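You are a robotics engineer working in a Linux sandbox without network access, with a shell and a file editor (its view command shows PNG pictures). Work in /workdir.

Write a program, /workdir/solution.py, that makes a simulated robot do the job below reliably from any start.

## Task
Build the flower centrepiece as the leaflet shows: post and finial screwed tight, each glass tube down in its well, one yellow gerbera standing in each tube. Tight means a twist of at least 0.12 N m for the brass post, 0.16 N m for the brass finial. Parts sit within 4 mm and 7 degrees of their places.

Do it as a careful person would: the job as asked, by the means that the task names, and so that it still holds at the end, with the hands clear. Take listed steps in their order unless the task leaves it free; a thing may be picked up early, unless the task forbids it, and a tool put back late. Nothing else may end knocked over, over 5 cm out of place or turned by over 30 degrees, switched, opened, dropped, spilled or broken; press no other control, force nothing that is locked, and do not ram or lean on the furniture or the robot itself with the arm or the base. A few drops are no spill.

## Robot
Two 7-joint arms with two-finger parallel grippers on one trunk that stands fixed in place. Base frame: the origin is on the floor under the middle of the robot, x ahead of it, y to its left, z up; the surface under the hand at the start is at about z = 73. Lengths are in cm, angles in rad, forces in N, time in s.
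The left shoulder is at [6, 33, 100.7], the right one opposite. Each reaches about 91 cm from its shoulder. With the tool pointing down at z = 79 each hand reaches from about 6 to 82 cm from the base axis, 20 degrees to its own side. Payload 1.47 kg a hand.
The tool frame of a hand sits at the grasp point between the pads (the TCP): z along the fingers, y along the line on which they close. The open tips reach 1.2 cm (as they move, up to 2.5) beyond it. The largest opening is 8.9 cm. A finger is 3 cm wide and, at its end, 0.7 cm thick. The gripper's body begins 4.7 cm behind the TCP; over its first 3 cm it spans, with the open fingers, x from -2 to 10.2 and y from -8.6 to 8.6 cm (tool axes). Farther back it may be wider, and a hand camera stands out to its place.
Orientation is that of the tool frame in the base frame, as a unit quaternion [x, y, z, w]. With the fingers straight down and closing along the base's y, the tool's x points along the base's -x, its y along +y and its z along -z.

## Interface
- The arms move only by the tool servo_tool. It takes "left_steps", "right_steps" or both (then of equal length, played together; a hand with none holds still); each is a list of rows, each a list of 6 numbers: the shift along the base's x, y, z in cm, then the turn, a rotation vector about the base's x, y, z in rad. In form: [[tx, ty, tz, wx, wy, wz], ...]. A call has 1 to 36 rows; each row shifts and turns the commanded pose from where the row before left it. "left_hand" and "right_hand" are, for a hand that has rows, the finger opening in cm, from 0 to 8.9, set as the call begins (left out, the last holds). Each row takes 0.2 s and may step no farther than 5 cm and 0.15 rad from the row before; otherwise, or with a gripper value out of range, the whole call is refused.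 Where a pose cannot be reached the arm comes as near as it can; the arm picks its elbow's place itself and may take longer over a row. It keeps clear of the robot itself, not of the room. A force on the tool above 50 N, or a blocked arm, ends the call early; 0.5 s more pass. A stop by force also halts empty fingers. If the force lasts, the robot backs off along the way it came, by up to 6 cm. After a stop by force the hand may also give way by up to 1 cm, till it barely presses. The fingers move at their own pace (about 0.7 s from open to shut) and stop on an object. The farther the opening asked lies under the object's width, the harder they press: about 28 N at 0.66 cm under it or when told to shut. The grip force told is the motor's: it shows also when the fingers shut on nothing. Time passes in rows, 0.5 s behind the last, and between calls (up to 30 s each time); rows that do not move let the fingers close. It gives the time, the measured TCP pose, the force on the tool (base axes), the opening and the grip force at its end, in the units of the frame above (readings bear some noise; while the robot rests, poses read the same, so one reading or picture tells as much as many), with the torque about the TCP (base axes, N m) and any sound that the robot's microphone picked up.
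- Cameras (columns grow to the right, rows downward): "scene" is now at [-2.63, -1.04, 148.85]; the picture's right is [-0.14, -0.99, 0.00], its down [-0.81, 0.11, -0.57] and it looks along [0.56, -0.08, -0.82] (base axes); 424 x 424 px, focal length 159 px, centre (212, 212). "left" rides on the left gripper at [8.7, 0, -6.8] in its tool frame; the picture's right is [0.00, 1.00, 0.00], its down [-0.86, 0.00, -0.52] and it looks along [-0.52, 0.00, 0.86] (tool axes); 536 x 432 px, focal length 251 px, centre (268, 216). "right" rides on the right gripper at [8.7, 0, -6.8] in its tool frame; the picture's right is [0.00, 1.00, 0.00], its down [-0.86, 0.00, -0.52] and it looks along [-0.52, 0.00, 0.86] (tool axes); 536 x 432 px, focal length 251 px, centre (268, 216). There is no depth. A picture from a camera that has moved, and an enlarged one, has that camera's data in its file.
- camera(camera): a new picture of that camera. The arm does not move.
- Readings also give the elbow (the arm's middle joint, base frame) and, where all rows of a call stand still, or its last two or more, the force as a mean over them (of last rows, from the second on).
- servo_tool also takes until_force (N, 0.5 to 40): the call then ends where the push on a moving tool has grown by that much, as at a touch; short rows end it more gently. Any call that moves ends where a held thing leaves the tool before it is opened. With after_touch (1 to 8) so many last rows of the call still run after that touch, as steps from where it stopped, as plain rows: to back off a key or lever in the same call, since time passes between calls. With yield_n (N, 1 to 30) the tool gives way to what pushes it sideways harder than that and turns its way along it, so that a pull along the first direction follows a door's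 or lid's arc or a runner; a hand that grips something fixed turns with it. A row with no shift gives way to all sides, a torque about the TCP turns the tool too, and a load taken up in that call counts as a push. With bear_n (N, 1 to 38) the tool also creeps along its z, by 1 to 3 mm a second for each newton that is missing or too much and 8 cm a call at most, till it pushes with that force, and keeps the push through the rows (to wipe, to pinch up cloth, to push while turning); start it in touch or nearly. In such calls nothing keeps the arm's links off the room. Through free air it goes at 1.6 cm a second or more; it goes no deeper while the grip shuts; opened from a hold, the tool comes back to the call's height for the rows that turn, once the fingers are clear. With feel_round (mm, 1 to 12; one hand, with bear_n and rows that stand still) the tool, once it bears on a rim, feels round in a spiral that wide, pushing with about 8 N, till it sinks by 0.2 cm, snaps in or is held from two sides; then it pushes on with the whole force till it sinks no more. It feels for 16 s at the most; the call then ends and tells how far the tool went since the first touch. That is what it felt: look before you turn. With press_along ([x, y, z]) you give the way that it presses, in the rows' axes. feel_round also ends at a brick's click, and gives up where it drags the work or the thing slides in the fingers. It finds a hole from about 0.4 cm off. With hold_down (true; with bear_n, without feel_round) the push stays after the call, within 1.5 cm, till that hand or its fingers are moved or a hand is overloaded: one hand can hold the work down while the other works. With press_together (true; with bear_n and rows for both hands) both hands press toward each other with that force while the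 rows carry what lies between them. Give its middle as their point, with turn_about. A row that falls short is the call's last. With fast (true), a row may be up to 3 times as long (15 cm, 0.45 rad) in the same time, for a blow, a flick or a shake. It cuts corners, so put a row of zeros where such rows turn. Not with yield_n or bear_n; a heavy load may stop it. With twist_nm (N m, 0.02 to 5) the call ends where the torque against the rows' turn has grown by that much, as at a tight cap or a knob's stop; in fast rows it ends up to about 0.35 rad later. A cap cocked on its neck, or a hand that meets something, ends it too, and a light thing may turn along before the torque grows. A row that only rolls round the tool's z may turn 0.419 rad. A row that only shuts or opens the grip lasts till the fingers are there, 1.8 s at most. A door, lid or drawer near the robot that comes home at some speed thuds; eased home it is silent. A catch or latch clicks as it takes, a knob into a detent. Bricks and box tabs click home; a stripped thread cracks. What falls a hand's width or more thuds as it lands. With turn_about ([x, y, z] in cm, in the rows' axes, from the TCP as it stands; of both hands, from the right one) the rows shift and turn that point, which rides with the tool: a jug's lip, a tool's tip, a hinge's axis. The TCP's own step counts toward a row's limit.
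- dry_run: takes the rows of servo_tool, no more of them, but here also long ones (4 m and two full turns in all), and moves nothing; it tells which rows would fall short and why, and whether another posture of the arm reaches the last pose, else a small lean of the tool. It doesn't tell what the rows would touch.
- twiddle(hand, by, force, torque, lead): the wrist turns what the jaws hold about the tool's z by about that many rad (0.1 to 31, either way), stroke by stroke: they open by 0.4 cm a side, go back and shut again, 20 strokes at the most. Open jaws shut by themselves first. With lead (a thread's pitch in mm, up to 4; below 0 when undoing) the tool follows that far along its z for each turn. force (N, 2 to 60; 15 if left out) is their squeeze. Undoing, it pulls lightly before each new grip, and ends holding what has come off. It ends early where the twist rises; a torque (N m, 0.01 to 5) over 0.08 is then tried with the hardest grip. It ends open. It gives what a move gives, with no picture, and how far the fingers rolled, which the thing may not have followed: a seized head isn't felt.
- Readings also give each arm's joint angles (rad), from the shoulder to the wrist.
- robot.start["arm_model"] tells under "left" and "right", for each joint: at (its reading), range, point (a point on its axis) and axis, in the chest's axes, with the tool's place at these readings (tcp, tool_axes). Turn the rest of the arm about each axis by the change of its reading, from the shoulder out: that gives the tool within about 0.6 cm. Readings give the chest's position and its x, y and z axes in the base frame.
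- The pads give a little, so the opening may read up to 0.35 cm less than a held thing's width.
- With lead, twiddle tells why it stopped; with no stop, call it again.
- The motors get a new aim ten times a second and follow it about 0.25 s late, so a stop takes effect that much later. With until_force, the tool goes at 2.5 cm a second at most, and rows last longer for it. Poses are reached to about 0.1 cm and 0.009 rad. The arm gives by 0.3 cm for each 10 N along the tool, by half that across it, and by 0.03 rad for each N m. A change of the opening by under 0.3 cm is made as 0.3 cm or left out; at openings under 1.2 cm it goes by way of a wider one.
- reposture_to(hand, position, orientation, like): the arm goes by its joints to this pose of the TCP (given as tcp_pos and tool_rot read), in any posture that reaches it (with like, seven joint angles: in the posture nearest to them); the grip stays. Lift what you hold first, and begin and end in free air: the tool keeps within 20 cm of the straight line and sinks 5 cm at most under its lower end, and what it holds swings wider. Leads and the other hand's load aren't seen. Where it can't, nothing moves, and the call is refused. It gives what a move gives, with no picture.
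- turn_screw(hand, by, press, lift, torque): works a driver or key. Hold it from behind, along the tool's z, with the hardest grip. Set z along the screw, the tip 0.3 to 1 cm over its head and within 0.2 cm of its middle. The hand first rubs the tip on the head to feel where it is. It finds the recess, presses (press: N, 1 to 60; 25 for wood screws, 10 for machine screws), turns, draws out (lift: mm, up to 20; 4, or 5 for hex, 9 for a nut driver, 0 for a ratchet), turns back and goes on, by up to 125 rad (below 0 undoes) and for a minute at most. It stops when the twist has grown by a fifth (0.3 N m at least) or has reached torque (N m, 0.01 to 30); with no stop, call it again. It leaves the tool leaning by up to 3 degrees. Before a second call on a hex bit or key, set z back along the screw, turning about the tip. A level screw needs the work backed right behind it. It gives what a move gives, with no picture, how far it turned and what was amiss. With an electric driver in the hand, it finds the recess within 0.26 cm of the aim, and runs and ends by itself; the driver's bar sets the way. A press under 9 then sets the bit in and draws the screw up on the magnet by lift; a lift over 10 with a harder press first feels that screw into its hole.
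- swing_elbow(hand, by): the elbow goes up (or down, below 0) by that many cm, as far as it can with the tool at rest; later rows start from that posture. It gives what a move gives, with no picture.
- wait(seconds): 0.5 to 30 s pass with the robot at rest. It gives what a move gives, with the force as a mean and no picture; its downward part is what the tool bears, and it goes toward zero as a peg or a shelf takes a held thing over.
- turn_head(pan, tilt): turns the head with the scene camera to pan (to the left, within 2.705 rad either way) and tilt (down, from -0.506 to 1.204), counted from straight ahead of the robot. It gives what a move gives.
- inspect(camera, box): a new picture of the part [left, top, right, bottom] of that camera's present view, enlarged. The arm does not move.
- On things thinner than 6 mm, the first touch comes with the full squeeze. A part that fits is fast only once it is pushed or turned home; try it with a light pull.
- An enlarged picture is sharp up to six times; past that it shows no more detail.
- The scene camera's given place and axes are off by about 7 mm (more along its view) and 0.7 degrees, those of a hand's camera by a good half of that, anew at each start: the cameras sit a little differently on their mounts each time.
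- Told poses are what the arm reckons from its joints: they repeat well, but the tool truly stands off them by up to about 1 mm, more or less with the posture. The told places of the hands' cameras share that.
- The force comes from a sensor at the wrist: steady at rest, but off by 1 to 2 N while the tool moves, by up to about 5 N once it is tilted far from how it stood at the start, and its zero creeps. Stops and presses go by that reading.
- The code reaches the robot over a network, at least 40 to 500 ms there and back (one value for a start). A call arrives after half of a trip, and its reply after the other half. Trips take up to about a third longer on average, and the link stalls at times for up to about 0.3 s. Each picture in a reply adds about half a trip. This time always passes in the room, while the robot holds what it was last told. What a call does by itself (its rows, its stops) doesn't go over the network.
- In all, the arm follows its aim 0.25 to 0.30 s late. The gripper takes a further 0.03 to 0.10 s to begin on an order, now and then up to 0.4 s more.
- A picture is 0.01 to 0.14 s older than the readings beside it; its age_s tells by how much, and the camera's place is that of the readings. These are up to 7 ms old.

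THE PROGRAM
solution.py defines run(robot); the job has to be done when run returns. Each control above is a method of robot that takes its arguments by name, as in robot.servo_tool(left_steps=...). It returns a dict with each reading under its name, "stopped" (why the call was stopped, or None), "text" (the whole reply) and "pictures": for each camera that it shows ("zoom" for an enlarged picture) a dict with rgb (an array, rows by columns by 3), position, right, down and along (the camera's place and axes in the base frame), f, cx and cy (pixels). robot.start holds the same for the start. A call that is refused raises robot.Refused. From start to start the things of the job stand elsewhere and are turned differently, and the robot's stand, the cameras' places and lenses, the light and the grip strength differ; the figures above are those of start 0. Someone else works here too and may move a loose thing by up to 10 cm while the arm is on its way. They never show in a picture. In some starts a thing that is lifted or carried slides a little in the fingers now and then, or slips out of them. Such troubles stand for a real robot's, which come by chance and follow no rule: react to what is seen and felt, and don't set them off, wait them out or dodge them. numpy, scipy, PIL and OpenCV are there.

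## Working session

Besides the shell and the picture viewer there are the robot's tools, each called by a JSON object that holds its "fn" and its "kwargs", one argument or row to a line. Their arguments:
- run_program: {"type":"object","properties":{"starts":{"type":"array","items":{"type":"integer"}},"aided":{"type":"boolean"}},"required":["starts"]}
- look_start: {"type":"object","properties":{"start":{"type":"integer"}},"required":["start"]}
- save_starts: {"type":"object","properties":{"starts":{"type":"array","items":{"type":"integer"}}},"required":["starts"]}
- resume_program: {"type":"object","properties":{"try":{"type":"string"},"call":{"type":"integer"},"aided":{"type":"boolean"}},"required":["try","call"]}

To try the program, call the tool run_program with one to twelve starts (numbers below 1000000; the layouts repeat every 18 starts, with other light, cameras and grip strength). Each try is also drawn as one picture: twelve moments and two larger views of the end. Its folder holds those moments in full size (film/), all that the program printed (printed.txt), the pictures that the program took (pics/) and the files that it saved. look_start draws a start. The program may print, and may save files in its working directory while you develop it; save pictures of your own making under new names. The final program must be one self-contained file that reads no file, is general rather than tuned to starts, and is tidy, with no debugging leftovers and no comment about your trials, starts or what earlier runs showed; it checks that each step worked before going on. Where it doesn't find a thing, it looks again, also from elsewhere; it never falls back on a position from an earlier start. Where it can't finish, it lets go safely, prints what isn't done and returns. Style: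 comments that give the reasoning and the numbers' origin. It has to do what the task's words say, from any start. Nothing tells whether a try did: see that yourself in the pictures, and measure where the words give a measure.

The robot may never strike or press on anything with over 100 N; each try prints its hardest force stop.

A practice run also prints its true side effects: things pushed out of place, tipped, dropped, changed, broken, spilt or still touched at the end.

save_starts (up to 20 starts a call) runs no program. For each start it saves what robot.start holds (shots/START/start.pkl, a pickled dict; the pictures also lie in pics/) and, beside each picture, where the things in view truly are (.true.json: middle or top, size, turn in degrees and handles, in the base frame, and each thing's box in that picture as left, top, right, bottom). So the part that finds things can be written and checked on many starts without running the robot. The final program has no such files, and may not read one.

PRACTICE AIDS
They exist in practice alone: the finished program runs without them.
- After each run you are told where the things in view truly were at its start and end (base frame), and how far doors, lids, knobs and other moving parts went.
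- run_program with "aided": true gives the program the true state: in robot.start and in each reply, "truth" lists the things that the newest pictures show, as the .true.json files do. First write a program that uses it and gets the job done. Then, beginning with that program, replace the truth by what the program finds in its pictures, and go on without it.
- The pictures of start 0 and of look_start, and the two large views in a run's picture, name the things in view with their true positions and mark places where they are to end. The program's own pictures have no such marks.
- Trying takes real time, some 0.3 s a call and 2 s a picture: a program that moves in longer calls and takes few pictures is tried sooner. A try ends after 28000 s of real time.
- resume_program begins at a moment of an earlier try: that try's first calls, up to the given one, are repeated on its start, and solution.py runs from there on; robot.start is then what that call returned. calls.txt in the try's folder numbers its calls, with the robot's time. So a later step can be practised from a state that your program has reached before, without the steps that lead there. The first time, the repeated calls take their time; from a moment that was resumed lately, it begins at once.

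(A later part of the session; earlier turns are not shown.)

```bash
cd /workdir; cat src/p8_job.py
```

```text
# Twists in N m, as the wrist feels them.  The post's thread stiffens to about 0.21 and then meets a stop.
# It must go right onto that stop, or the finial would turn it on, and the holder's rings with it.
# The finial gets nearly twice the task's least.
FIRST_TWIST, POST_TWIST, FINIAL_TWIST = 0.06, 0.27, 0.3
LEAST_TWIST = {"post": 0.12, "finial": 0.16}
TWIST_NOISE = 0.04
PITCH = 1.0  # mm; both threads
# How far a part slides onto its stud before the thread begins.
POST_SLIDE, FINIAL_SLIDE = 0.9, 0.4
ATTEMPTS, MOST_SETBACKS = 5, 20  # in a row, and in all


class Job(Worker):
    """The leaflet's steps."""

    surveyed = checked = False

    def upright_places(self, load, base, axis=UP):
        return [(abs(yaw) / 200, tipped(load.standing(base, yaw), base, axis), None)
                for yaw in np.arange(-120.0, 121.0, 15.0)]

    def seat(self, places, mouth):
        """Lower the right hand's load into its place, which it begins to enter at the mouth's height."""
        arm = self.right
        self.travel(arm, places(arm.load), legs=2)
        self.see_foot(arm)
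        pose = arm.nearest(places(arm.load))
        placed = arm.load.at(pose)
        arm.go(shifted(pose, (mouth + 1.2 - placed.base[2]) * placed.axis), step=2.0)
        arm.settle()
        # A light touch stops at a chamfer, a steady push takes it past, and feeling round finds a missed hole.
        push = {"bear_n": 7.0, "press_along": [0.0, 0.0, -1.0]}
        for aid in (None, push, dict(push, feel_round=3.0), push):
            if aid:
                arm.servo([STILL] * 5, **aid)
                arm.rebase()
                note("feel", len(aid), (arm.tcp - pose[:3]).round(2), arm.force)
            if not aid or arm.tcp[2] - pose[2] > 0.25:
                touched = arm.move(shifted(arm.pose, (pose[2] - 0.6 - arm.pose[2]) * placed.axis), 0.4, until_force=4.0)
                arm.rest()
                note("seat", bool(touched), (arm.tcp - pose[:3]).round(2), arm.force)
            arm.check_load()
            if arm.tcp[2] - pose[2] < 0.25:
                break
        # A part that has slid in the fingers bears early.  It is safe to let go once it is well past the mouth.
        if not touched or not -0.3 < arm.tcp[2] - pose[2] < 0.7 * (mouth - placed.base[2]):
            raise Setback(f"the {placed.name} does not go into its place")
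        self.let_go(arm)

    def put_on(self, kind, places, mouth):
        self.fetch(self.right, kind, places)
        self.seat(places, mouth)
        self.scene.stacked += 1
        if kind is Holder:
            self.scene.foot.twist = 0.0
        self.right.rise(6.0)

    def put_post(self):
        def places(load):
            return self.upright_places(load, at_height(self.scene.foot.base, FOOT_STUD_TOP - POST_SLIDE))

        self.put_on(Post, places, FOOT_STUD_TOP)

    def put_holder(self):
        def places(load):
            foot = self.scene.foot
            aligned = foot.angle - load.at(load.standing(foot.base, 0.0)).angle + 72.0 * np.arange(5)
            return [(abs(wrap(yaw)) / 200, load.standing(at_height(foot.base, POST_TOP), yaw), None) for yaw in aligned]

        self.put_on(Holder, places, FOOT_TOP + POST_LENGTH)
        self.align_holder()

    def put_finial(self):
        def places(load):
            return self.upright_places(load, at_height(self.scene.foot.base, FOOT_TOP + POST_LENGTH - FINIAL_SLIDE))

        self.put_on(Finial, places, FOOT_TOP + POST_LENGTH)

    def come_onto(self, part, tips):
        """Bring the open fingers down round a part of the stack, with their tips at this height."""
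        arm, scene = self.right, self.scene
        opening = opening_for(part)

        def goals():
            point = at_height(scene.foot.base, tips + tip_length(2 * part.radius))
            return [(abs(yaw) / 100, pose_at(point, yaw), None) for yaw in (0.0, 30.0, -30.0, 60.0, -60.0)]

        self.travel(arm, goals(), opening, legs=2)
        self.see_foot(arm)
        goal = arm.nearest(goals())
        arm.go(shifted(goal, 5.5 * UP), opening=opening)
        arm.go(shifted(goal, 0.8 * UP), until_force=6.0)
        arm.settle()
        arm.go(goal, step=0.4, until_force=6.0)

    def lift_off(self, part):
        self.right.grip(opening_for(part))
        self.right.rise(6.0)

    def twiddle(self, by, twist):
        """Turn what is between the right fingers by so many rad; returns whether the twist was reached first."""
        arm = self.right
        reply = arm.update(self.robot.twiddle(hand=arm.side, by=by, torque=twist, lead=float(np.copysign(PITCH, by))))
        arm.rebase()
        note("twiddle", by, twist, reply["stopped"], reply.get("fingers rolled"), arm.pose.round(2))
        return "rose to the torque" in (reply["stopped"] or "")

    def run_down(self, part):
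        """Run a part down its thread, some 25 to 40 rad, till it begins to bind."""
        if not any(self.twiddle(31.0, FIRST_TWIST) for _ in range(4)):
            self.lift_off(part)
            raise Setback(f"the {part.name} does not take on its thread")

    def wrench(self, part, twist):
        """Turn a part on with the hardest grip, in small steps, feeling the twist at rest after each."""
        arm = self.right
        if not arm.chain.follow(arm.joints, between(arm.pose, turned_by(arm.pose, -60.0), 1.0)):
            arm.go(turned_by(arm.pose, 70.0), opening=opening_for(part))
        arm.rest()
        zero, felt = arm.torque[2], []
        if abs(arm.grip(0.0) - 2 * part.radius) > 0.45:
            self.lift_off(part)
            raise Setback(f"the {part.name} is not between the fingers")
        # The thread binds within 45 degrees.  A weak grip slips before the full twist, which does no harm.
        while len(felt) < 18 and sum(one > twist for one in felt) < 2:
            arm.go(turned_by(arm.pose, -3.0))
            arm.rest()
            felt.append(arm.torque[2] - zero)
        note("wrench", np.round(felt, 2), arm.force)
        self.lift_off(part)
        return sorted(felt)[-2] > LEAST_TWIST[part.name] + TWIST_NOISE

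    def tighten_post(self):
        for _ in range(3):
            self.come_onto(Post, FOOT_TOP + 3.0)
            self.run_down(Post)
            if self.wrench(Post, POST_TWIST):
                self.scene.fast = 1
                return
        raise Setback("the post does not come tight")

    def align_holder(self):
        """Turn the loose holder till its rings are over the wells."""
        arm = self.right
        for _ in range(3):
            if abs(self.look_at_holder()) < 1.0:
                return
            self.come_onto(Holder, POST_TOP + RING_HEIGHT + 0.2)
            arm.grip(0.0)
            arm.go(turned_by(arm.pose, -self.scene.foot.twist))
            self.scene.foot.twist = 0.0
            self.lift_off(Holder)

    def tighten_finial(self):
        # The rings are checked while the finial barely binds: undoing it once it is tight would undo the post.
        for last in (False, False, False, True):
            self.come_onto(Finial, HUB_TOP + 1.1)
            self.run_down(Finial)
            self.lift_off(Finial)
            aligned = abs(self.look_at_holder()) < 1.6
            self.come_onto(Finial, HUB_TOP + 0.7)
            if not aligned and not last:
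                self.twiddle(-1.5, FINIAL_TWIST)
                self.lift_off(Finial)
                self.align_holder()
            elif self.wrench(Finial, FINIAL_TWIST):
                self.scene.fast = 3
                self.look_at_holder()
                return
        raise Setback("the finial does not come tight")

    def look_at_holder(self):
        """Measure the foot and the holder on it from above; returns how far the rings are turned from the wells."""
        foot = self.scene.foot
        view = self.look(self.right, at_height(foot.base, POST_TOP), FOOT_R + 0.5)
        # The holder may have turned by more than a fit can follow: first find its dark spokes.
        brightness, hub = view.tones()[..., 2].copy(), at_height(foot.base, POST_TOP + RING_HEIGHT)
        foot.twist = min(np.arange(-36.0, 36.0, 4.0), key=lambda twist: np.nanmean(
            view.read(brightness, np.linspace(hub, five_places(hub, foot.angle + twist), 12)[4:8])))
        self.see_foot(self.right, view)
        return self.scene.foot.twist

    def put_tube(self):
        arm, scene = self.right, self.scene
        well = min(set(range(5)) - scene.tubes)

        def places(load):
            tube = scene.foot.tube(well)
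            return self.upright_places(load, tube.base, tube.axis)

        self.fetch(arm, Tube, places)
        self.seat(places, POST_TOP + RING_HEIGHT)
        scene.tubes.add(well)
        arm.rise(6.0)
        self.see_tube(well, arm.photo(*scene.foot.tube(well).sight()))
        if well not in scene.tubes:
            raise Setback("the tube is not seen down in its well")

    def letting_down(self, pose, well):
        """The two poses by which the hand lays an upright stem onto its tube's rim, away from the other flowers.

        A stem that topples freely strikes the rim, and its end kicks out till it leans by 9 degrees.
        So it is leant half the way in the grip, and the rest of the way against one loosened finger.
        """
        tube, side = self.scene.foot.tube(well), tool_axes(*pose[3:])[:, 1]
        outward = unit(at_height(tube.base - self.scene.foot.base, 0.0))
        side = side * np.copysign(1.0, side @ outward)
        leant = tipped(pose, tube.at(TUBE_FLOOR), unit(tube.axis + np.radians(2.6) * unit(side + 0.7 * outward)))
        return leant, shifted(leant, 0.4 * side)

    def flower_places(self, load, wells):
        """Poses with the stem upright and as deep in a tube as the fingers allow."""
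        goals, obstacles = [], self.scene.obstacles(without=self.scene.loose)
        for rank, well in enumerate(wells):
            floor = self.scene.foot.tube(well).at(TUBE_FLOOR)
            for way in np.arange(-95.0, 16.0, 5.0):  # of the fingers; these keep the hand side on to the right camera
                pose = load.standing(floor, way + load.grip.turn)
                pose = shifted(pose, max(TUBE_TOP + 0.42 - hand_corners(pose, 0.0)[:16, 2].min(), 0.0) * UP)
                last = self.letting_down(pose, well)[1]
                if all(hand_room(shifted(last, -back * fingers(last)), load.grip.opening, obstacles) > 0.2
                       for back in (0.0, 3.0, 6.5)):
                    goals.append((3.0 * rank + abs(way + 40) / 80, pose, well))
        return goals

    def see_stem(self):
        """Measure how the flower sits in the left hand, from the side."""
        load, pose = self.left.load, self.left.measured()
        axes = tool_axes(*pose[3:])

        def held(change):
            axis = Rotation.from_rotvec([0.0, change[2], 0.0]).apply(load.axis)
            return load.base + load.grip.height * (load.axis - axis) + [change[0], 0.0, change[1]], axis

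        def shape(change):
            base, axis = held(change)
            return Flower(pose[:3] + axes @ base, axes @ axis).shape(load.grip.height - 3.0)

        view = self.right.photo(load.at(pose).at(5.0), 8.0)
        change, shares = fit([view], shape, np.zeros(3), [1.0, 0.6, 0.15], (2.0, 1.0, 0.5, 0.25, 0.15))
        note("stem", change.round(3), shares.round(2))
        if shares.mean() < 0.45:
            raise Setback("the stem is not to be seen under the left hand")
        load.base, load.axis = held(change)

    def put_flower(self):
        arm, scene = self.left, self.scene
        self.watch()
        self.see_foot(self.right)
        # The farthest tube comes first, so that the hand never reaches past a standing flower.
        wells = sorted(scene.tubes - scene.flowers, key=lambda well: -apart(scene.foot.tube(well).base, arm.shoulder))
        self.fetch(arm, Flower, lambda load: self.flower_places(load, wells[:1]))
        _, well = self.travel(arm, self.flower_places(arm.load, wells), legs=2)
        arm.settle()
        self.see_stem()
        pose = arm.nearest(self.flower_places(arm.load, [well]))
        above = TUBE_TOP + 1.5 - arm.load.at(pose).base[2]
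        arm.go(shifted(pose, (arm.pose[2] - pose[2]) * UP))
        arm.go(shifted(pose, above * UP), step=2.0)
        arm.settle()
        arm.move(pose, step=0.5, until_force=4.0)
        note("plant", (arm.tcp - pose[:3]).round(2), pose.round(1), arm.force)
        arm.check_load()
        if arm.tcp[2] - pose[2] > 2.5:
            raise Setback("the stem does not go into its tube")
        leant, aside = self.letting_down(arm.pose, well)
        arm.move(arm.unwrapped(leant), step=0.2, until_force=3.0)
        opening, arm.load = arm.load.grip.opening, None
        arm.grip(1.25)  # the least opening that the fingers go to directly
        arm.move(shifted(arm.pose, (aside - leant)[:3]), step=0.1)
        arm.grip(opening)
        scene.flowers.add(well)
        arm.go(shifted(arm.pose, -6.5 * fingers(arm.pose)), step=1.0)
        self.home(arm)
        if not has_flower(scene.foot.tube(well), [self.right.photo(scene.foot.flower(well).at(HEAD_AT), 6.0)]):
            raise Setback("the flower is not seen standing in its tube")

    def last_look(self):
        foot = self.scene.foot
        self.home(self.left)
        view = self.look(self.right, at_height(foot.base, WELL_BOTTOM + HEAD_AT), 11.0)
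        if not all(has_flower(foot.tube(well), [view]) for well in range(5)):
            raise Setback("a tube has no flower standing in it")
        self.checked = True

    def clear_hands(self):
        """Put back what the hands hold and move them out of the way."""
        for arm in (self.left, self.right):
            arm.rest()
            arm.rebase()
            if arm.load and arm.holds():
                try:
                    self.set_down(arm, [(0.0, arm.load.taken_at, None)])
                except Setback:  # it slipped on the way, or its old place is out of reach
                    if arm.holds():
                        self.set_down(arm, self.resting_places(arm, arm.load))
            arm.load = None
            self.home(arm)

    def to_do(self):
        """The names and the methods of the steps that are left, in the leaflet's order."""
        scene = self.scene
        steps = [(scene.stacked < 1, "post on the foot", self.put_post),
                 (scene.fast < 1, "post tight", self.tighten_post),
                 (scene.stacked < 2, "holder on the post", self.put_holder),
                 (scene.stacked < 3, "finial on the post", self.put_finial),
                 (scene.fast < 3, "finial tight", self.tighten_finial)]
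        steps += [(len(scene.tubes) < count, f"tube {count}", self.put_tube) for count in range(1, 6)]
        steps += [(len(scene.flowers) < count, f"flower {count}", self.put_flower) for count in range(1, 6)]
        steps += [(not self.checked, "last look", self.last_look)]
        return [(name, step) for left, name, step in steps if left]

    def build(self):
        in_a_row = setbacks = 0
        while self.to_do() and in_a_row < ATTEMPTS and setbacks < MOST_SETBACKS:
            try:
                if not self.surveyed:
                    self.clear_hands()
                    self.survey()
                    self.surveyed = True
                note("STEP", self.to_do()[0][0])
                _, step = self.to_do()[0]
                step()
                in_a_row = 0
            except (Setback, self.robot.Refused) as setback:
                print(f"Setback: {setback}.")
                in_a_row, setbacks, self.surveyed = in_a_row + 1, setbacks + 1, False
        for _ in range(2):
            with contextlib.suppress(Setback, self.robot.Refused):
                self.clear_hands()
        left = [name for name, _ in self.to_do()]
        print(f"Not done: {', '.join(left)}." if left else "The centrepiece is built.")


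def note(*words):
    pass


def run(robot):
    Job(robot).build()
```

```bash
cd /workdir; cat src/p7_worker.py
```

```text
HOME = {"left": (40.0, 39.6, 108.0), "right": (40.0, -39.6, 108.0)}  # high over the table's two ends
# Points round the head's mast, well out from it: the servo stops an elbow 10 cm from its middle.
MAST = np.concatenate([circle(np.array([-10.0, 0.0, z]), 8.0, count=16) for z in np.arange(TABLE, 150.0, 3.0)])
HOME_JOINTS = [0.0, -0.5, 0.0, 1.9, 0.0, 1.2, 0.0]  # elbow up, every joint far from its stops
SURVEY_X = (36.0, 53.0, 70.0)
SURVEY_Y = {"right": (-52.0, -33.0, -14.0), "left": (43.0, 24.0, 5.0)}
SURVEY_HEIGHT = 39.0  # keeps the finger tips above the leaflet


class Worker:
    """The two arms in the scene: getting about, looking, taking and setting down."""

    def __init__(self, robot):
        self.robot, self.scene = robot, Scene()
        self.left, self.right = Arm(robot, "left"), Arm(robot, "right")
        self.calibrated = False
        self.table = None  # its tones
        self.surveys = 0

    def home(self, arm):
        """Bring a hand high over its end of the table, with the arm in its best posture."""
        goal = arm.unwrapped(pose_at(HOME[arm.side], 0.0))
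        if apart(arm.pose, goal) < 0.5 and arm.pose[2] > goal[2] - 0.5:
            return
        # A move by the joints sags and swings wide, so it may only begin high up: right above the hand
        # where its reach and the other arm allow that, else part of the way home.
        above = shifted(arm.pose, max(goal[2] - arm.pose[2], 0.0) * UP)
        highs = [(5.0 * share, above + share * (goal - above), None) for share in (0.0, 0.15, 0.3, 0.6, 1.0)]
        for pose in next(self.scene.ways(arm, highs, arm.gap, self.obstacles(arm), arm.load), [[]])[0]:
            if not alike(pose, arm.pose, 0.05) and arm.move(pose):
                break
        for _, pose, _ in highs:  # where no way was foreseen, or it was cut short, feel for one
            if arm.tcp[2] < goal[2] - 4.0:
                note("feel home", pose.round(0))
                arm.rebase()
                arm.move(pose, until_force=8.0)
        arm.rebase()
        if arm.tcp[2] < goal[2] - 4.0:
            raise Setback(f"the {arm.side} hand does not get clear")
        try:
            arm.reposture(goal, HOME_JOINTS)
        except self.robot.Refused:  # by its joints the hand would stray too far: bring it there straight first
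            arm.move(arm.unwrapped(goal))
            arm.rebase()
            with contextlib.suppress(self.robot.Refused):
                arm.reposture(goal, HOME_JOINTS)

    def obstacles(self, arm, without=()):
        other = self.left if arm is self.right else self.right
        return np.concatenate([self.scene.obstacles(without), other.surface(), MAST])

    def travel(self, arm, goals, opening=None, without=(), legs=3):
        """Go to the best of the (cost, pose, label) goals, or with two legs to above it; returns its pose and label."""
        gap = arm.load.grip.opening if arm.load else opening or arm.gap
        for _ in range(2):
            for way, _, label in self.scene.ways(arm, goals, gap, self.obstacles(arm, without), arm.load):
                arm.goal = way[-1]
                for leg, pose in enumerate(way[:legs]):
                    if not alike(pose, arm.pose, 0.05):
                        arm.go(pose, step=3.0 if arm.load else 4.0, opening=opening if leg else None)
                return way[-1], label
            self.home(arm)  # its posture may be what stands in the way
        raise NoWay(f"the {arm.side} hand finds no clear way")

    def look(self, arm, target, radius, leans=(CAMERA_TILT,), yaws=None):
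        """An enlarged picture of a point, by default from above, and with nothing in the line of sight if that can be."""
        if yaws is None:
            yaws, leans = bearing(target - arm.shoulder) + np.array([0.0, -35.0, 35.0, -70.0, 70.0]), (*leans, 42.0)
        others, goals = self.scene.obstacles(), []
        tree = KDTree(others[np.linalg.norm(others - target, axis=1) > 4.0])
        for (rank, lean), yaw, back in itertools.product(enumerate(leans), yaws, (0.0, 6.0)):
            distance = max(22.0, 2.9 * radius) + back
            ray = target - np.arange(4.0, distance)[:, None] * (tool_axes(yaw, lean) @ CAMERA_AXES[2])
            cost = rank + abs(wrap(yaw - yaws[0], 180.0)) / 90 + back / 5 + 0.9 * (tree.query(ray)[0].min() < 1.3)
            goals.append((cost, viewpoint(target, distance, yaw, lean), None))
        self.travel(arm, goals, OPEN)
        return arm.photo(target, radius)

    def watch(self):
        """Put the right camera where it sees the left hand's work from the side."""
        target = at_height(self.scene.foot.base, TUBE_TOP + 8.0)
        goals = [(abs(yaw + 125) / 40 + abs(lean + 20) / 30, viewpoint(target, 34.0, yaw, lean), None)
                 for yaw in (-125.0, -110.0, -140.0, -95.0) for lean in (-20.0, -10.0, 0.0)]
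        if not any(alike(pose, self.right.pose) for _, pose, _ in goals):
            self.home(self.left)
            self.travel(self.right, goals, OPEN)

    def overview(self, arm):
        """Pictures of this hand's half of the table.  Each new survey takes them from other places."""
        shift = [0.0, -5.0, 4.0][self.surveys % 3]
        views = []
        for column, y in enumerate(SURVEY_Y[arm.side]):
            for x in SURVEY_X[::(-1) ** column]:
                pose = viewpoint(np.array([x - abs(shift) / 2, y + shift, TABLE]), SURVEY_HEIGHT, 0.0)
                if arm.chain.follow(arm.joints, between(arm.pose, pose, 3.0)):
                    arm.go(pose, opening=OPEN)
                    views.append(arm.photo())
        self.home(arm)
        return views

    def calibrate(self, arm, views, viewpoints, foot_known):
        """Find how the camera sits on its mount: it must show the same foot from every side."""
        foot = self.scene.foot
        top = at_height(foot.base, FOOT_TOP)
        views = [view for view in views if view.arm is arm and view.steepness(*top) > 0.8 and view.shows(top)]
        for distance, yaw, lean in viewpoints:
            with contextlib.suppress(Setback):  # not every place is within reach
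                self.travel(arm, [(0.0, viewpoint(top, distance, yaw, lean), None)], OPEN)
                views.append(arm.photo(top, FOOT_R + 1.5))
        self.home(arm)
        # The mount is off by about 0.4 cm and 0.4 degrees.
        spread = np.r_[np.array(foot.freedom()) * (0.02 if foot_known else 1.0), [0.6] * 3, [0.012] * 3]
        values, shares = fit(views, lambda trial: foot.varied(trial).shape(), np.zeros(len(spread)), spread,
                             (1.6, 0.8, 0.4, 0.2, 0.15), calibrate=True)
        note("calibrate", arm.side, len(views), values.round(3), shares.mean(1).round(2))
        if len(views) < 2 or shares.mean(1).min() < 0.3:
            arm.mount = np.zeros(6)
            raise Setback(f"the {arm.side} camera's pictures of the foot do not agree")
        self.scene.foot = foot.varied(values)
        marble = np.nanmedian(np.concatenate([view.read(view.smooth() - QUIET, circle(top, 3.2)) for view in views]), axis=0)
        arm.white = (arm.white * marble / marble.mean()).astype(np.float32)

    def survey(self):
        """Look over the whole table and note where everything is."""
        scene = self.scene
        views = self.overview(self.right) + self.overview(self.left)
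        self.surveys += 1
        if self.calibrated:
            self.follow_foot(views)
        else:
            # Till they are calibrated, the two cameras may disagree by over a centimetre.
            scene.foot = (find_foot([view for view in views if view.arm is self.right])
                          or find_foot([view for view in views if view.arm is self.left]))
            if scene.foot is None:
                raise Setback("the foot is not to be seen")
            self.calibrate(self.right, views, ((40, 0, 31), (26, 0, 31), (27, 80, 0), (27, -80, 0), (27, 0, 0)), False)
            toward = bearing(scene.foot.base - self.left.shoulder)
            self.calibrate(self.left, views, ((38, toward, 40), (27, toward, 40), (28, toward + 30, 55), (26, toward - 40, 45),
                                              (27, toward, 15)), True)
            self.calibrated = True
            ring = circle(scene.foot.base, FOOT_R + 2.5)
            self.table = np.nanmedian(np.concatenate([view.read(view.tones(), ring) for view in best_views(views, scene.foot.base)]), axis=0)

        volume = Volume(views, self.table)
        flowers = find_flowers(views, volume, scene.foot)
        brass = find_brass(views, volume, flowers, scene.foot)
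        holder = find_holder(views, scene.foot) if scene.fast < 3 else None
        if holder and apart(holder.base, scene.foot.base) < 0.5 and abs(holder.base[2] - POST_TOP) < 0.4:
            scene.stacked, scene.foot.twist = max(scene.stacked, 2), wrap(holder.angle - scene.foot.angle, 72.0)
            holder = None
        parts = [brass.get("post"), holder, brass.get("finial")]
        # A part that lies about has come off the stack.
        scene.stacked = next((index for index in range(scene.fast, scene.stacked) if parts[index]), scene.stacked)
        if scene.stacked < 2:
            scene.foot.twist = None
        scene.loose = flowers + [thing for thing in parts[scene.stacked:] if thing]
        if scene.fast == 3:
            self.see_wells(views)
        standing = [tube for tube, _ in find_standing_tubes(views) if self.is_free(tube)]
        missing = 5 - len(scene.tubes)
        self.map_clutter(volume, standing[:missing])
        for tube in standing[:missing + 2]:
            if len(scene.of_kind(Tube)) < missing:
                self.confirm(tube)
        if len(scene.of_kind(Tube)) < missing:
            for tube in [tube for tube, _ in find_lying_tubes(views, self.table) if self.is_free(tube)][:missing + 2]:
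                if len(scene.of_kind(Tube)) < missing:
                    self.confirm(tube)
        self.map_clutter(volume)
        note("survey", [(thing.name, thing.middle.round(1), thing.upright) for thing in scene.loose])

    def follow_foot(self, views):
        """Find the foot again in a survey's pictures, keeping the wells' numbers."""
        foot = self.scene.foot
        found = find_foot(views) if self.scene.stacked < 2 else find_foot(views, POST_TOP + RING_HEIGHT, RING_OUT)
        if found:  # flowers may hide too much of it
            foot = Foot(found.base, foot.angle + wrap(found.angle - foot.angle, 72.0), foot.twist)
        self.scene.foot = refine(foot, best_views(views, foot.base))[0]

    def see_wells(self, views):
        """Find which tubes hold a flower, and whether a well that was thought empty holds a tube."""
        scene = self.scene
        scene.flowers = {well for well in scene.tubes if has_flower(scene.foot.tube(well), views)}
        for well in set(range(5)) - scene.tubes:
            # Only from the side does a tube's rim stand clear of the holder's ring.
            scene.tubes.add(well)
            self.see_tube(well, self.look(self.right, *scene.foot.tube(well).sight(), leans=(0.0, 60.0)))

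    def see_tube(self, well, view):
        """Check that a tube is down in this well.  One that stands too high counts as loose, to be put in anew."""
        place = self.scene.foot.tube(well)
        tube, shares = refine(place, [view])
        note("tube in well", well, (tube.at(TUBE_LENGTH) - place.at(TUBE_LENGTH)).round(2), shares.round(2))
        seen = shares.mean() > 0.55  # a tube matches by 0.7 and more, an empty ring by less than 0.5
        if not seen or tube.base[2] > WELL_BOTTOM + 0.45:
            self.scene.tubes.remove(well)
            if seen:
                self.scene.loose.append(tube)

    def is_free(self, tube):
        """Whether no known thing takes up the place of this supposed tube."""
        points = np.concatenate([thing.surface() for thing in self.scene.loose + self.scene.built()])
        inside = np.linspace(tube.at(1.0), tube.at(TUBE_LENGTH - 1.0), 9)
        if tube.upright:  # from above, the holder's rings and the wells look much like a tube's rim
            return (apart(tube.base, self.scene.foot.base) > FOOT_R
                    and KDTree(points[:, :2]).query(tube.base[:2])[0] > 1.0
                    and all(apart(tube.base, ring) > RING_OUT for holder in self.scene.of_kind(Holder) for ring in holder.rings(0.0)))
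        return KDTree(points).query(inside)[0].min() > 0.9

    def confirm(self, tube):
        """Take a supposed tube into the scene if close looks bear it out."""
        arm = self.left if tube.middle[1] > 15.0 else self.right
        try:
            view = self.look(arm, *tube.sight())
        except Setback:
            return
        # The survey tells little of where along its axis a lying tube is.
        slides = (0.0,) if tube.upright else (0.0, -1.0, 1.0, -2.0, 2.0)
        tube, share = best_fit([Tube(tube.at(slide), tube.axis) for slide in slides], [view])
        note("confirm", tube.base.round(2), tube.upright, round(share, 2))
        if tube.upright:
            if share > 0.65:  # a tube's rim matches by 0.8 and more, a socket of the stand by 0.5 at most
                self.scene.loose.append(tube)
        elif share > 0.4:  # a lying tube's sides match by 0.55 and more, the table's edge by 0.5 at most
            ends = [tube, tube.end_for_end()]
            glooms = [self.see_end(arm, one) for one in ends]
            note("ends", tube.middle.round(1), tube.axis.round(2), glooms)
            if np.ptp(glooms) > 0.1 and (max(glooms) > 0.3 or share > 0.65):
                self.scene.loose.append(ends[int(np.argmin(glooms))])

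    def see_end(self, arm, tube):
        """The gloom behind a lying tube's top end; midway between open and closed if the camera does not get there."""
        yaws = bearing(tube.axis) + np.array([0.0, -20.0, 20.0])
        for yaws, leans in ((yaws, (-12.0, -2.0)), (yaws + 180.0, (72.0,))):
            with contextlib.suppress(Setback):
                return gloom(tube, self.look(arm, tube.at(TUBE_LENGTH - 1.0), 3.5, leans, yaws))
        return 0.25

    def examine(self, finial):
        """Find from above and from the side which way up the finial is."""
        views = [self.look(self.right, *finial.sight(), leans) for leans in ((CAMERA_TILT,), (0.0, 60.0))]
        found, share = best_fit(finial_attitudes(at_height(finial.middle, finial.lowest())), views)
        note("examine", found.middle.round(2), found.axis.round(2), round(share, 2))
        if share < 0.5:
            raise Setback("the finial is not where it was")
        self.scene.loose[self.scene.loose.index(finial)] = found

    def map_clutter(self, volume, others=()):
        scene, plan = self.scene, volume.plan
        bare, heights = volume.ground(scene.loose + scene.built() + list(others))
        heights = ndimage.maximum_filter(heights, 2)
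        points = np.dstack([plan.x, plan.y, TABLE + heights])[::3, ::3]
        scene.clutter = points[heights[::3, ::3] > 0]
        inner = ndimage.distance_transform_edt(ndimage.binary_closing(bare, iterations=2)) * plan.cell
        scene.bare = points[(inner[::3, ::3] > 3.5) & (heights[::3, ::3] == 0)]

    def see(self, thing, views):
        """Bring the scene up to date with the newest of these pictures of a loose thing."""
        found = refine(thing, views, (0.8, 0.4, 0.2, 0.12), stereo=thing.propped and len(views) > 1)[0]
        shares = refine(found, views[-1:], (0.15,))[1]
        note("see", thing.name, found.base.round(2), found.axis.round(3), getattr(found, "angle", ""), shares.round(2))
        if max(shares[0], shares.mean()) < 0.35:  # the fingers may hide all but a part of its main outline
            views[-1].arm.shunned.append(views[-1].arm.goal)
            raise Setback(f"the {thing.name} is not where it was")
        self.scene.loose[self.scene.loose.index(thing)] = found
        return found

    def see_foot(self, arm, view=None):
        foot = self.scene.foot
        view = view or arm.photo(at_height(foot.base, FOOT_TOP + 2.0), FOOT_R + 2.5)
        found, shares = refine(foot, [view], (0.8, 0.4, 0.2, 0.12))
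        note("foot", found.base.round(2), round(found.angle, 1), found.twist, shares.round(2))
        if np.sort(shares)[-4:].mean() < 0.4:  # the hand's load and the tubes hide many of the edges
            raise Setback("the foot is not where it was")
        self.scene.foot = found
        return view

    def take(self, arm, thing, places, to_stand=False):
        """Take a thing so that it can be brought to one of its places.  Returns False if no grip allows that."""
        scene = self.scene
        if not grips_for(thing, to_stand):
            return False
        target, radius = thing.sight()
        try:
            views = [self.look(arm, target, radius, (CAMERA_TILT,) if thing.upright else (13.0, CAMERA_TILT))]
        except NoWay:
            return False
        thing = self.see(thing, views)
        for _ in range(2):
            grip = scene.choose_grip(arm, thing, grips_for(thing, to_stand), places, self.obstacles(arm, [thing]))
            if grip:
                break
            self.home(arm)
        else:
            return False
        note("grip", thing.name, np.round(grip, 2))

        # Look once more from just above it: it may have been moved while the hand came.
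        pose, _ = self.travel(arm, [(0.0, grip_pose(thing, grip), None)], grip.opening, [thing], legs=2)
        rise = max(4.0, thing.surface()[:, 2].max() + 1.5 - hand_corners(pose, grip.opening)[:, 2].min())
        arm.go(shifted(pose, rise * UP), opening=grip.opening)
        thing = self.see(thing, views + [arm.photo(target, radius)])
        pose = arm.unwrapped(grip_pose(thing, grip))
        arm.go(shifted(pose, (rise - 1.0) * UP))
        arm.go(shifted(pose, 0.8 * UP), until_force=6.0)
        arm.settle()
        arm.go(pose, step=0.4, until_force=6.0)
        gap = arm.grip(0.0)
        note("gripped", gap, arm.tcp - pose[:3], arm.force)
        if not -0.45 < gap - 2 * thing.radius < 0.2:
            arm.grip(grip.opening)
            raise Setback(f"the fingers did not close on the {thing.name}")
        scene.loose.remove(thing)
        arm.load = Load(thing, arm.measured(), grip)
        for pose in scene.way_out(arm, self.obstacles(arm)):
            note("way out", (pose - arm.pose).round(1))
            arm.go(pose, step=1.0, until_force=8.0)
        return True

    def let_go(self, arm):
        opening, arm.load = arm.load.grip.opening, None
        arm.grip(opening)

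    def set_down(self, arm, goals):
        """Lower the load on the table at the best of these goals, till it touches."""
        pose, _ = self.travel(arm, goals, legs=2)
        arm.go(shifted(pose, 3.0 * UP))
        touched = arm.move(shifted(pose, -1.5 * UP), step=0.4, until_force=3.0)
        note("set down", arm.tcp - pose[:3], arm.force)
        arm.check_load()
        if not touched and arm.tcp[2] - pose[2] > 0.3:
            arm.give_up("it fell short")
        thing = arm.load.at(pose)
        self.let_go(arm)
        self.scene.loose.append(thing)
        arm.rise(6.0)

    def standing_places(self, arm, load):
        return [(cost + abs(yaw) / 300, load.standing(spot, yaw), None)
                for cost, spot in self.scene.spots([arm], load.thing, 4.0) for yaw in np.arange(-160.0, 161.0, 20.0)]

    def resting_places(self, arm, load):
        """Poses that put the load on a bare spot just as it stood or lay when it was taken."""
        middle = at_height(load.thing.middle, load.thing.lowest())
        return [(cost, shifted(load.taken_at, spot - middle), None) for cost, spot in self.scene.spots([arm], load.thing, 8.0)]

    def shift(self, arm, thing, places, to_stand=False):
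        """Move a thing to another place on the table; returns False if it can't be taken."""
        if not self.take(arm, thing, places, to_stand):
            return False
        self.set_down(arm, places(arm.load))
        return True

    def stand(self, arm, thing):
        """Stand a thing upright on an open spot."""
        return self.shift(arm, thing, lambda load: self.standing_places(arm, load), not thing.upright)

    def lay_open(self, arm, thing, taker, places):
        """Lay a thing where the taker's hand has the room to take it and bring it upright to one of its places."""
        scene = self.scene
        self.home(self.left)
        self.home(self.right)
        obstacles = self.obstacles(taker, [thing])
        near_things, near_bare = KDTree(obstacles), KDTree(scene.bare[:, :2])

        def suits(laid):
            points = laid.surface()
            if near_things.query(points)[0].min() < 1.5 or near_bare.query(points[:, :2])[0].max() > 3.5:
                return False
            grips = [(cost, grip) for cost, grip in grips_for(laid, True)
                     if hand_room(grip_pose(laid, grip), grip.opening, obstacles) > 2 * MARGIN]
            return grips and scene.choose_grip(taker, laid, grips, places, obstacles)

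        spots = scene.spots([arm, taker], thing, 4.0)
        choices = ((cost, spot, bearing(taker.shoulder - spot) + turn) for turn in (-70, 70, -35, 35, 0, -110, 110, -150, 150)
                   for cost, spot in spots)
        # A round thing rolls a little when it is let go, so the choice has to hold to either side.
        choices = [(cost, thing.lying(spot, way)) for cost, spot, way in itertools.islice(
            (one for one in choices if all(suits(thing.lying(one[1], one[2] + off)) for off in (-10.0, 10.0))), 16)]
        note("lay open", arm.side, [(laid.middle.round(0), round(bearing(laid.axis))) for _, laid in choices])
        return bool(choices) and self.shift(arm, thing, lambda load: [(cost, load.lying(laid), None) for cost, laid in choices])

    def in_order(self, kind):
        """The loose things of a kind, those nearest the foot first: they would be the most in the way later."""
        foot = self.scene.foot
        things = self.scene.of_kind(kind)
        if not things:
            raise Setback(f"no loose {kind.name} is to be seen")
        if kind is Flower:  # of a heap the topmost comes first; else the room beyond the head counts, which the camera needs
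            return sorted(things, key=lambda flower: (sum(flower.lies_under(other) for other in things),
                                                      apart(flower.at(HEAD_AT + 5.0), foot.base)))
        return sorted(things, key=lambda thing: (not thing.upright, apart(thing.base, foot.base)))

    def make_ready(self, arm, index, places):
        """Do one thing that helps to take this loose part: stand it up, lay it open, or move a tube out of the way."""
        loose = self.scene.loose  # a close look replaces the part in this list

        def on_the_spot(load):
            return [(0.0, load.standing(at_height(load.thing.middle, TABLE), yaw), None) for yaw in range(0, 360, 30)]

        if isinstance(loose[index], Flower):
            if any(self.lay_open(helper, loose[index], arm, places) for helper in (self.left, self.right)):
                return True
        elif not loose[index].upright:
            if (self.stand(arm, loose[index])
                    or any(self.lay_open(helper, loose[index], arm, on_the_spot) for helper in (self.right, self.left))
                    or self.shift(arm, loose[index], lambda load: self.resting_places(arm, load))):
                return True
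        middle = loose[index].middle

        def far_off(load):
            return [goal for goal in self.standing_places(arm, load) if apart(goal[1], middle) > 18.0]

        near = [tube for tube in self.scene.of_kind(Tube) if tube.upright and 0.0 < apart(tube.base, middle) < 14.0]
        return any(self.shift(arm, tube, far_off) for tube in sorted(near, key=lambda tube: apart(tube.base, middle)))

    def fetch(self, arm, kind, places):
        """Take a part for one of its places, first making it ready for that if need be."""
        for _ in range(8):
            if kind is Finial:
                self.examine(self.in_order(kind)[0])
            if kind is Flower:
                self.watch()
            order = [self.scene.loose.index(thing) for thing in self.in_order(kind)]
            for index in order:
                thing = self.scene.loose[index]
                if (thing.upright or kind is Flower) and self.take(arm, thing, places, kind is Flower):
                    return
                if kind is Flower and self.make_ready(arm, index, places):  # each planted one leaves less room
                    break
            else:
                if kind is Flower or not any(self.make_ready(arm, index, places) for index in reversed(order)):
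                    break
        raise Setback(f"there is no room to take the {kind.name}")
```

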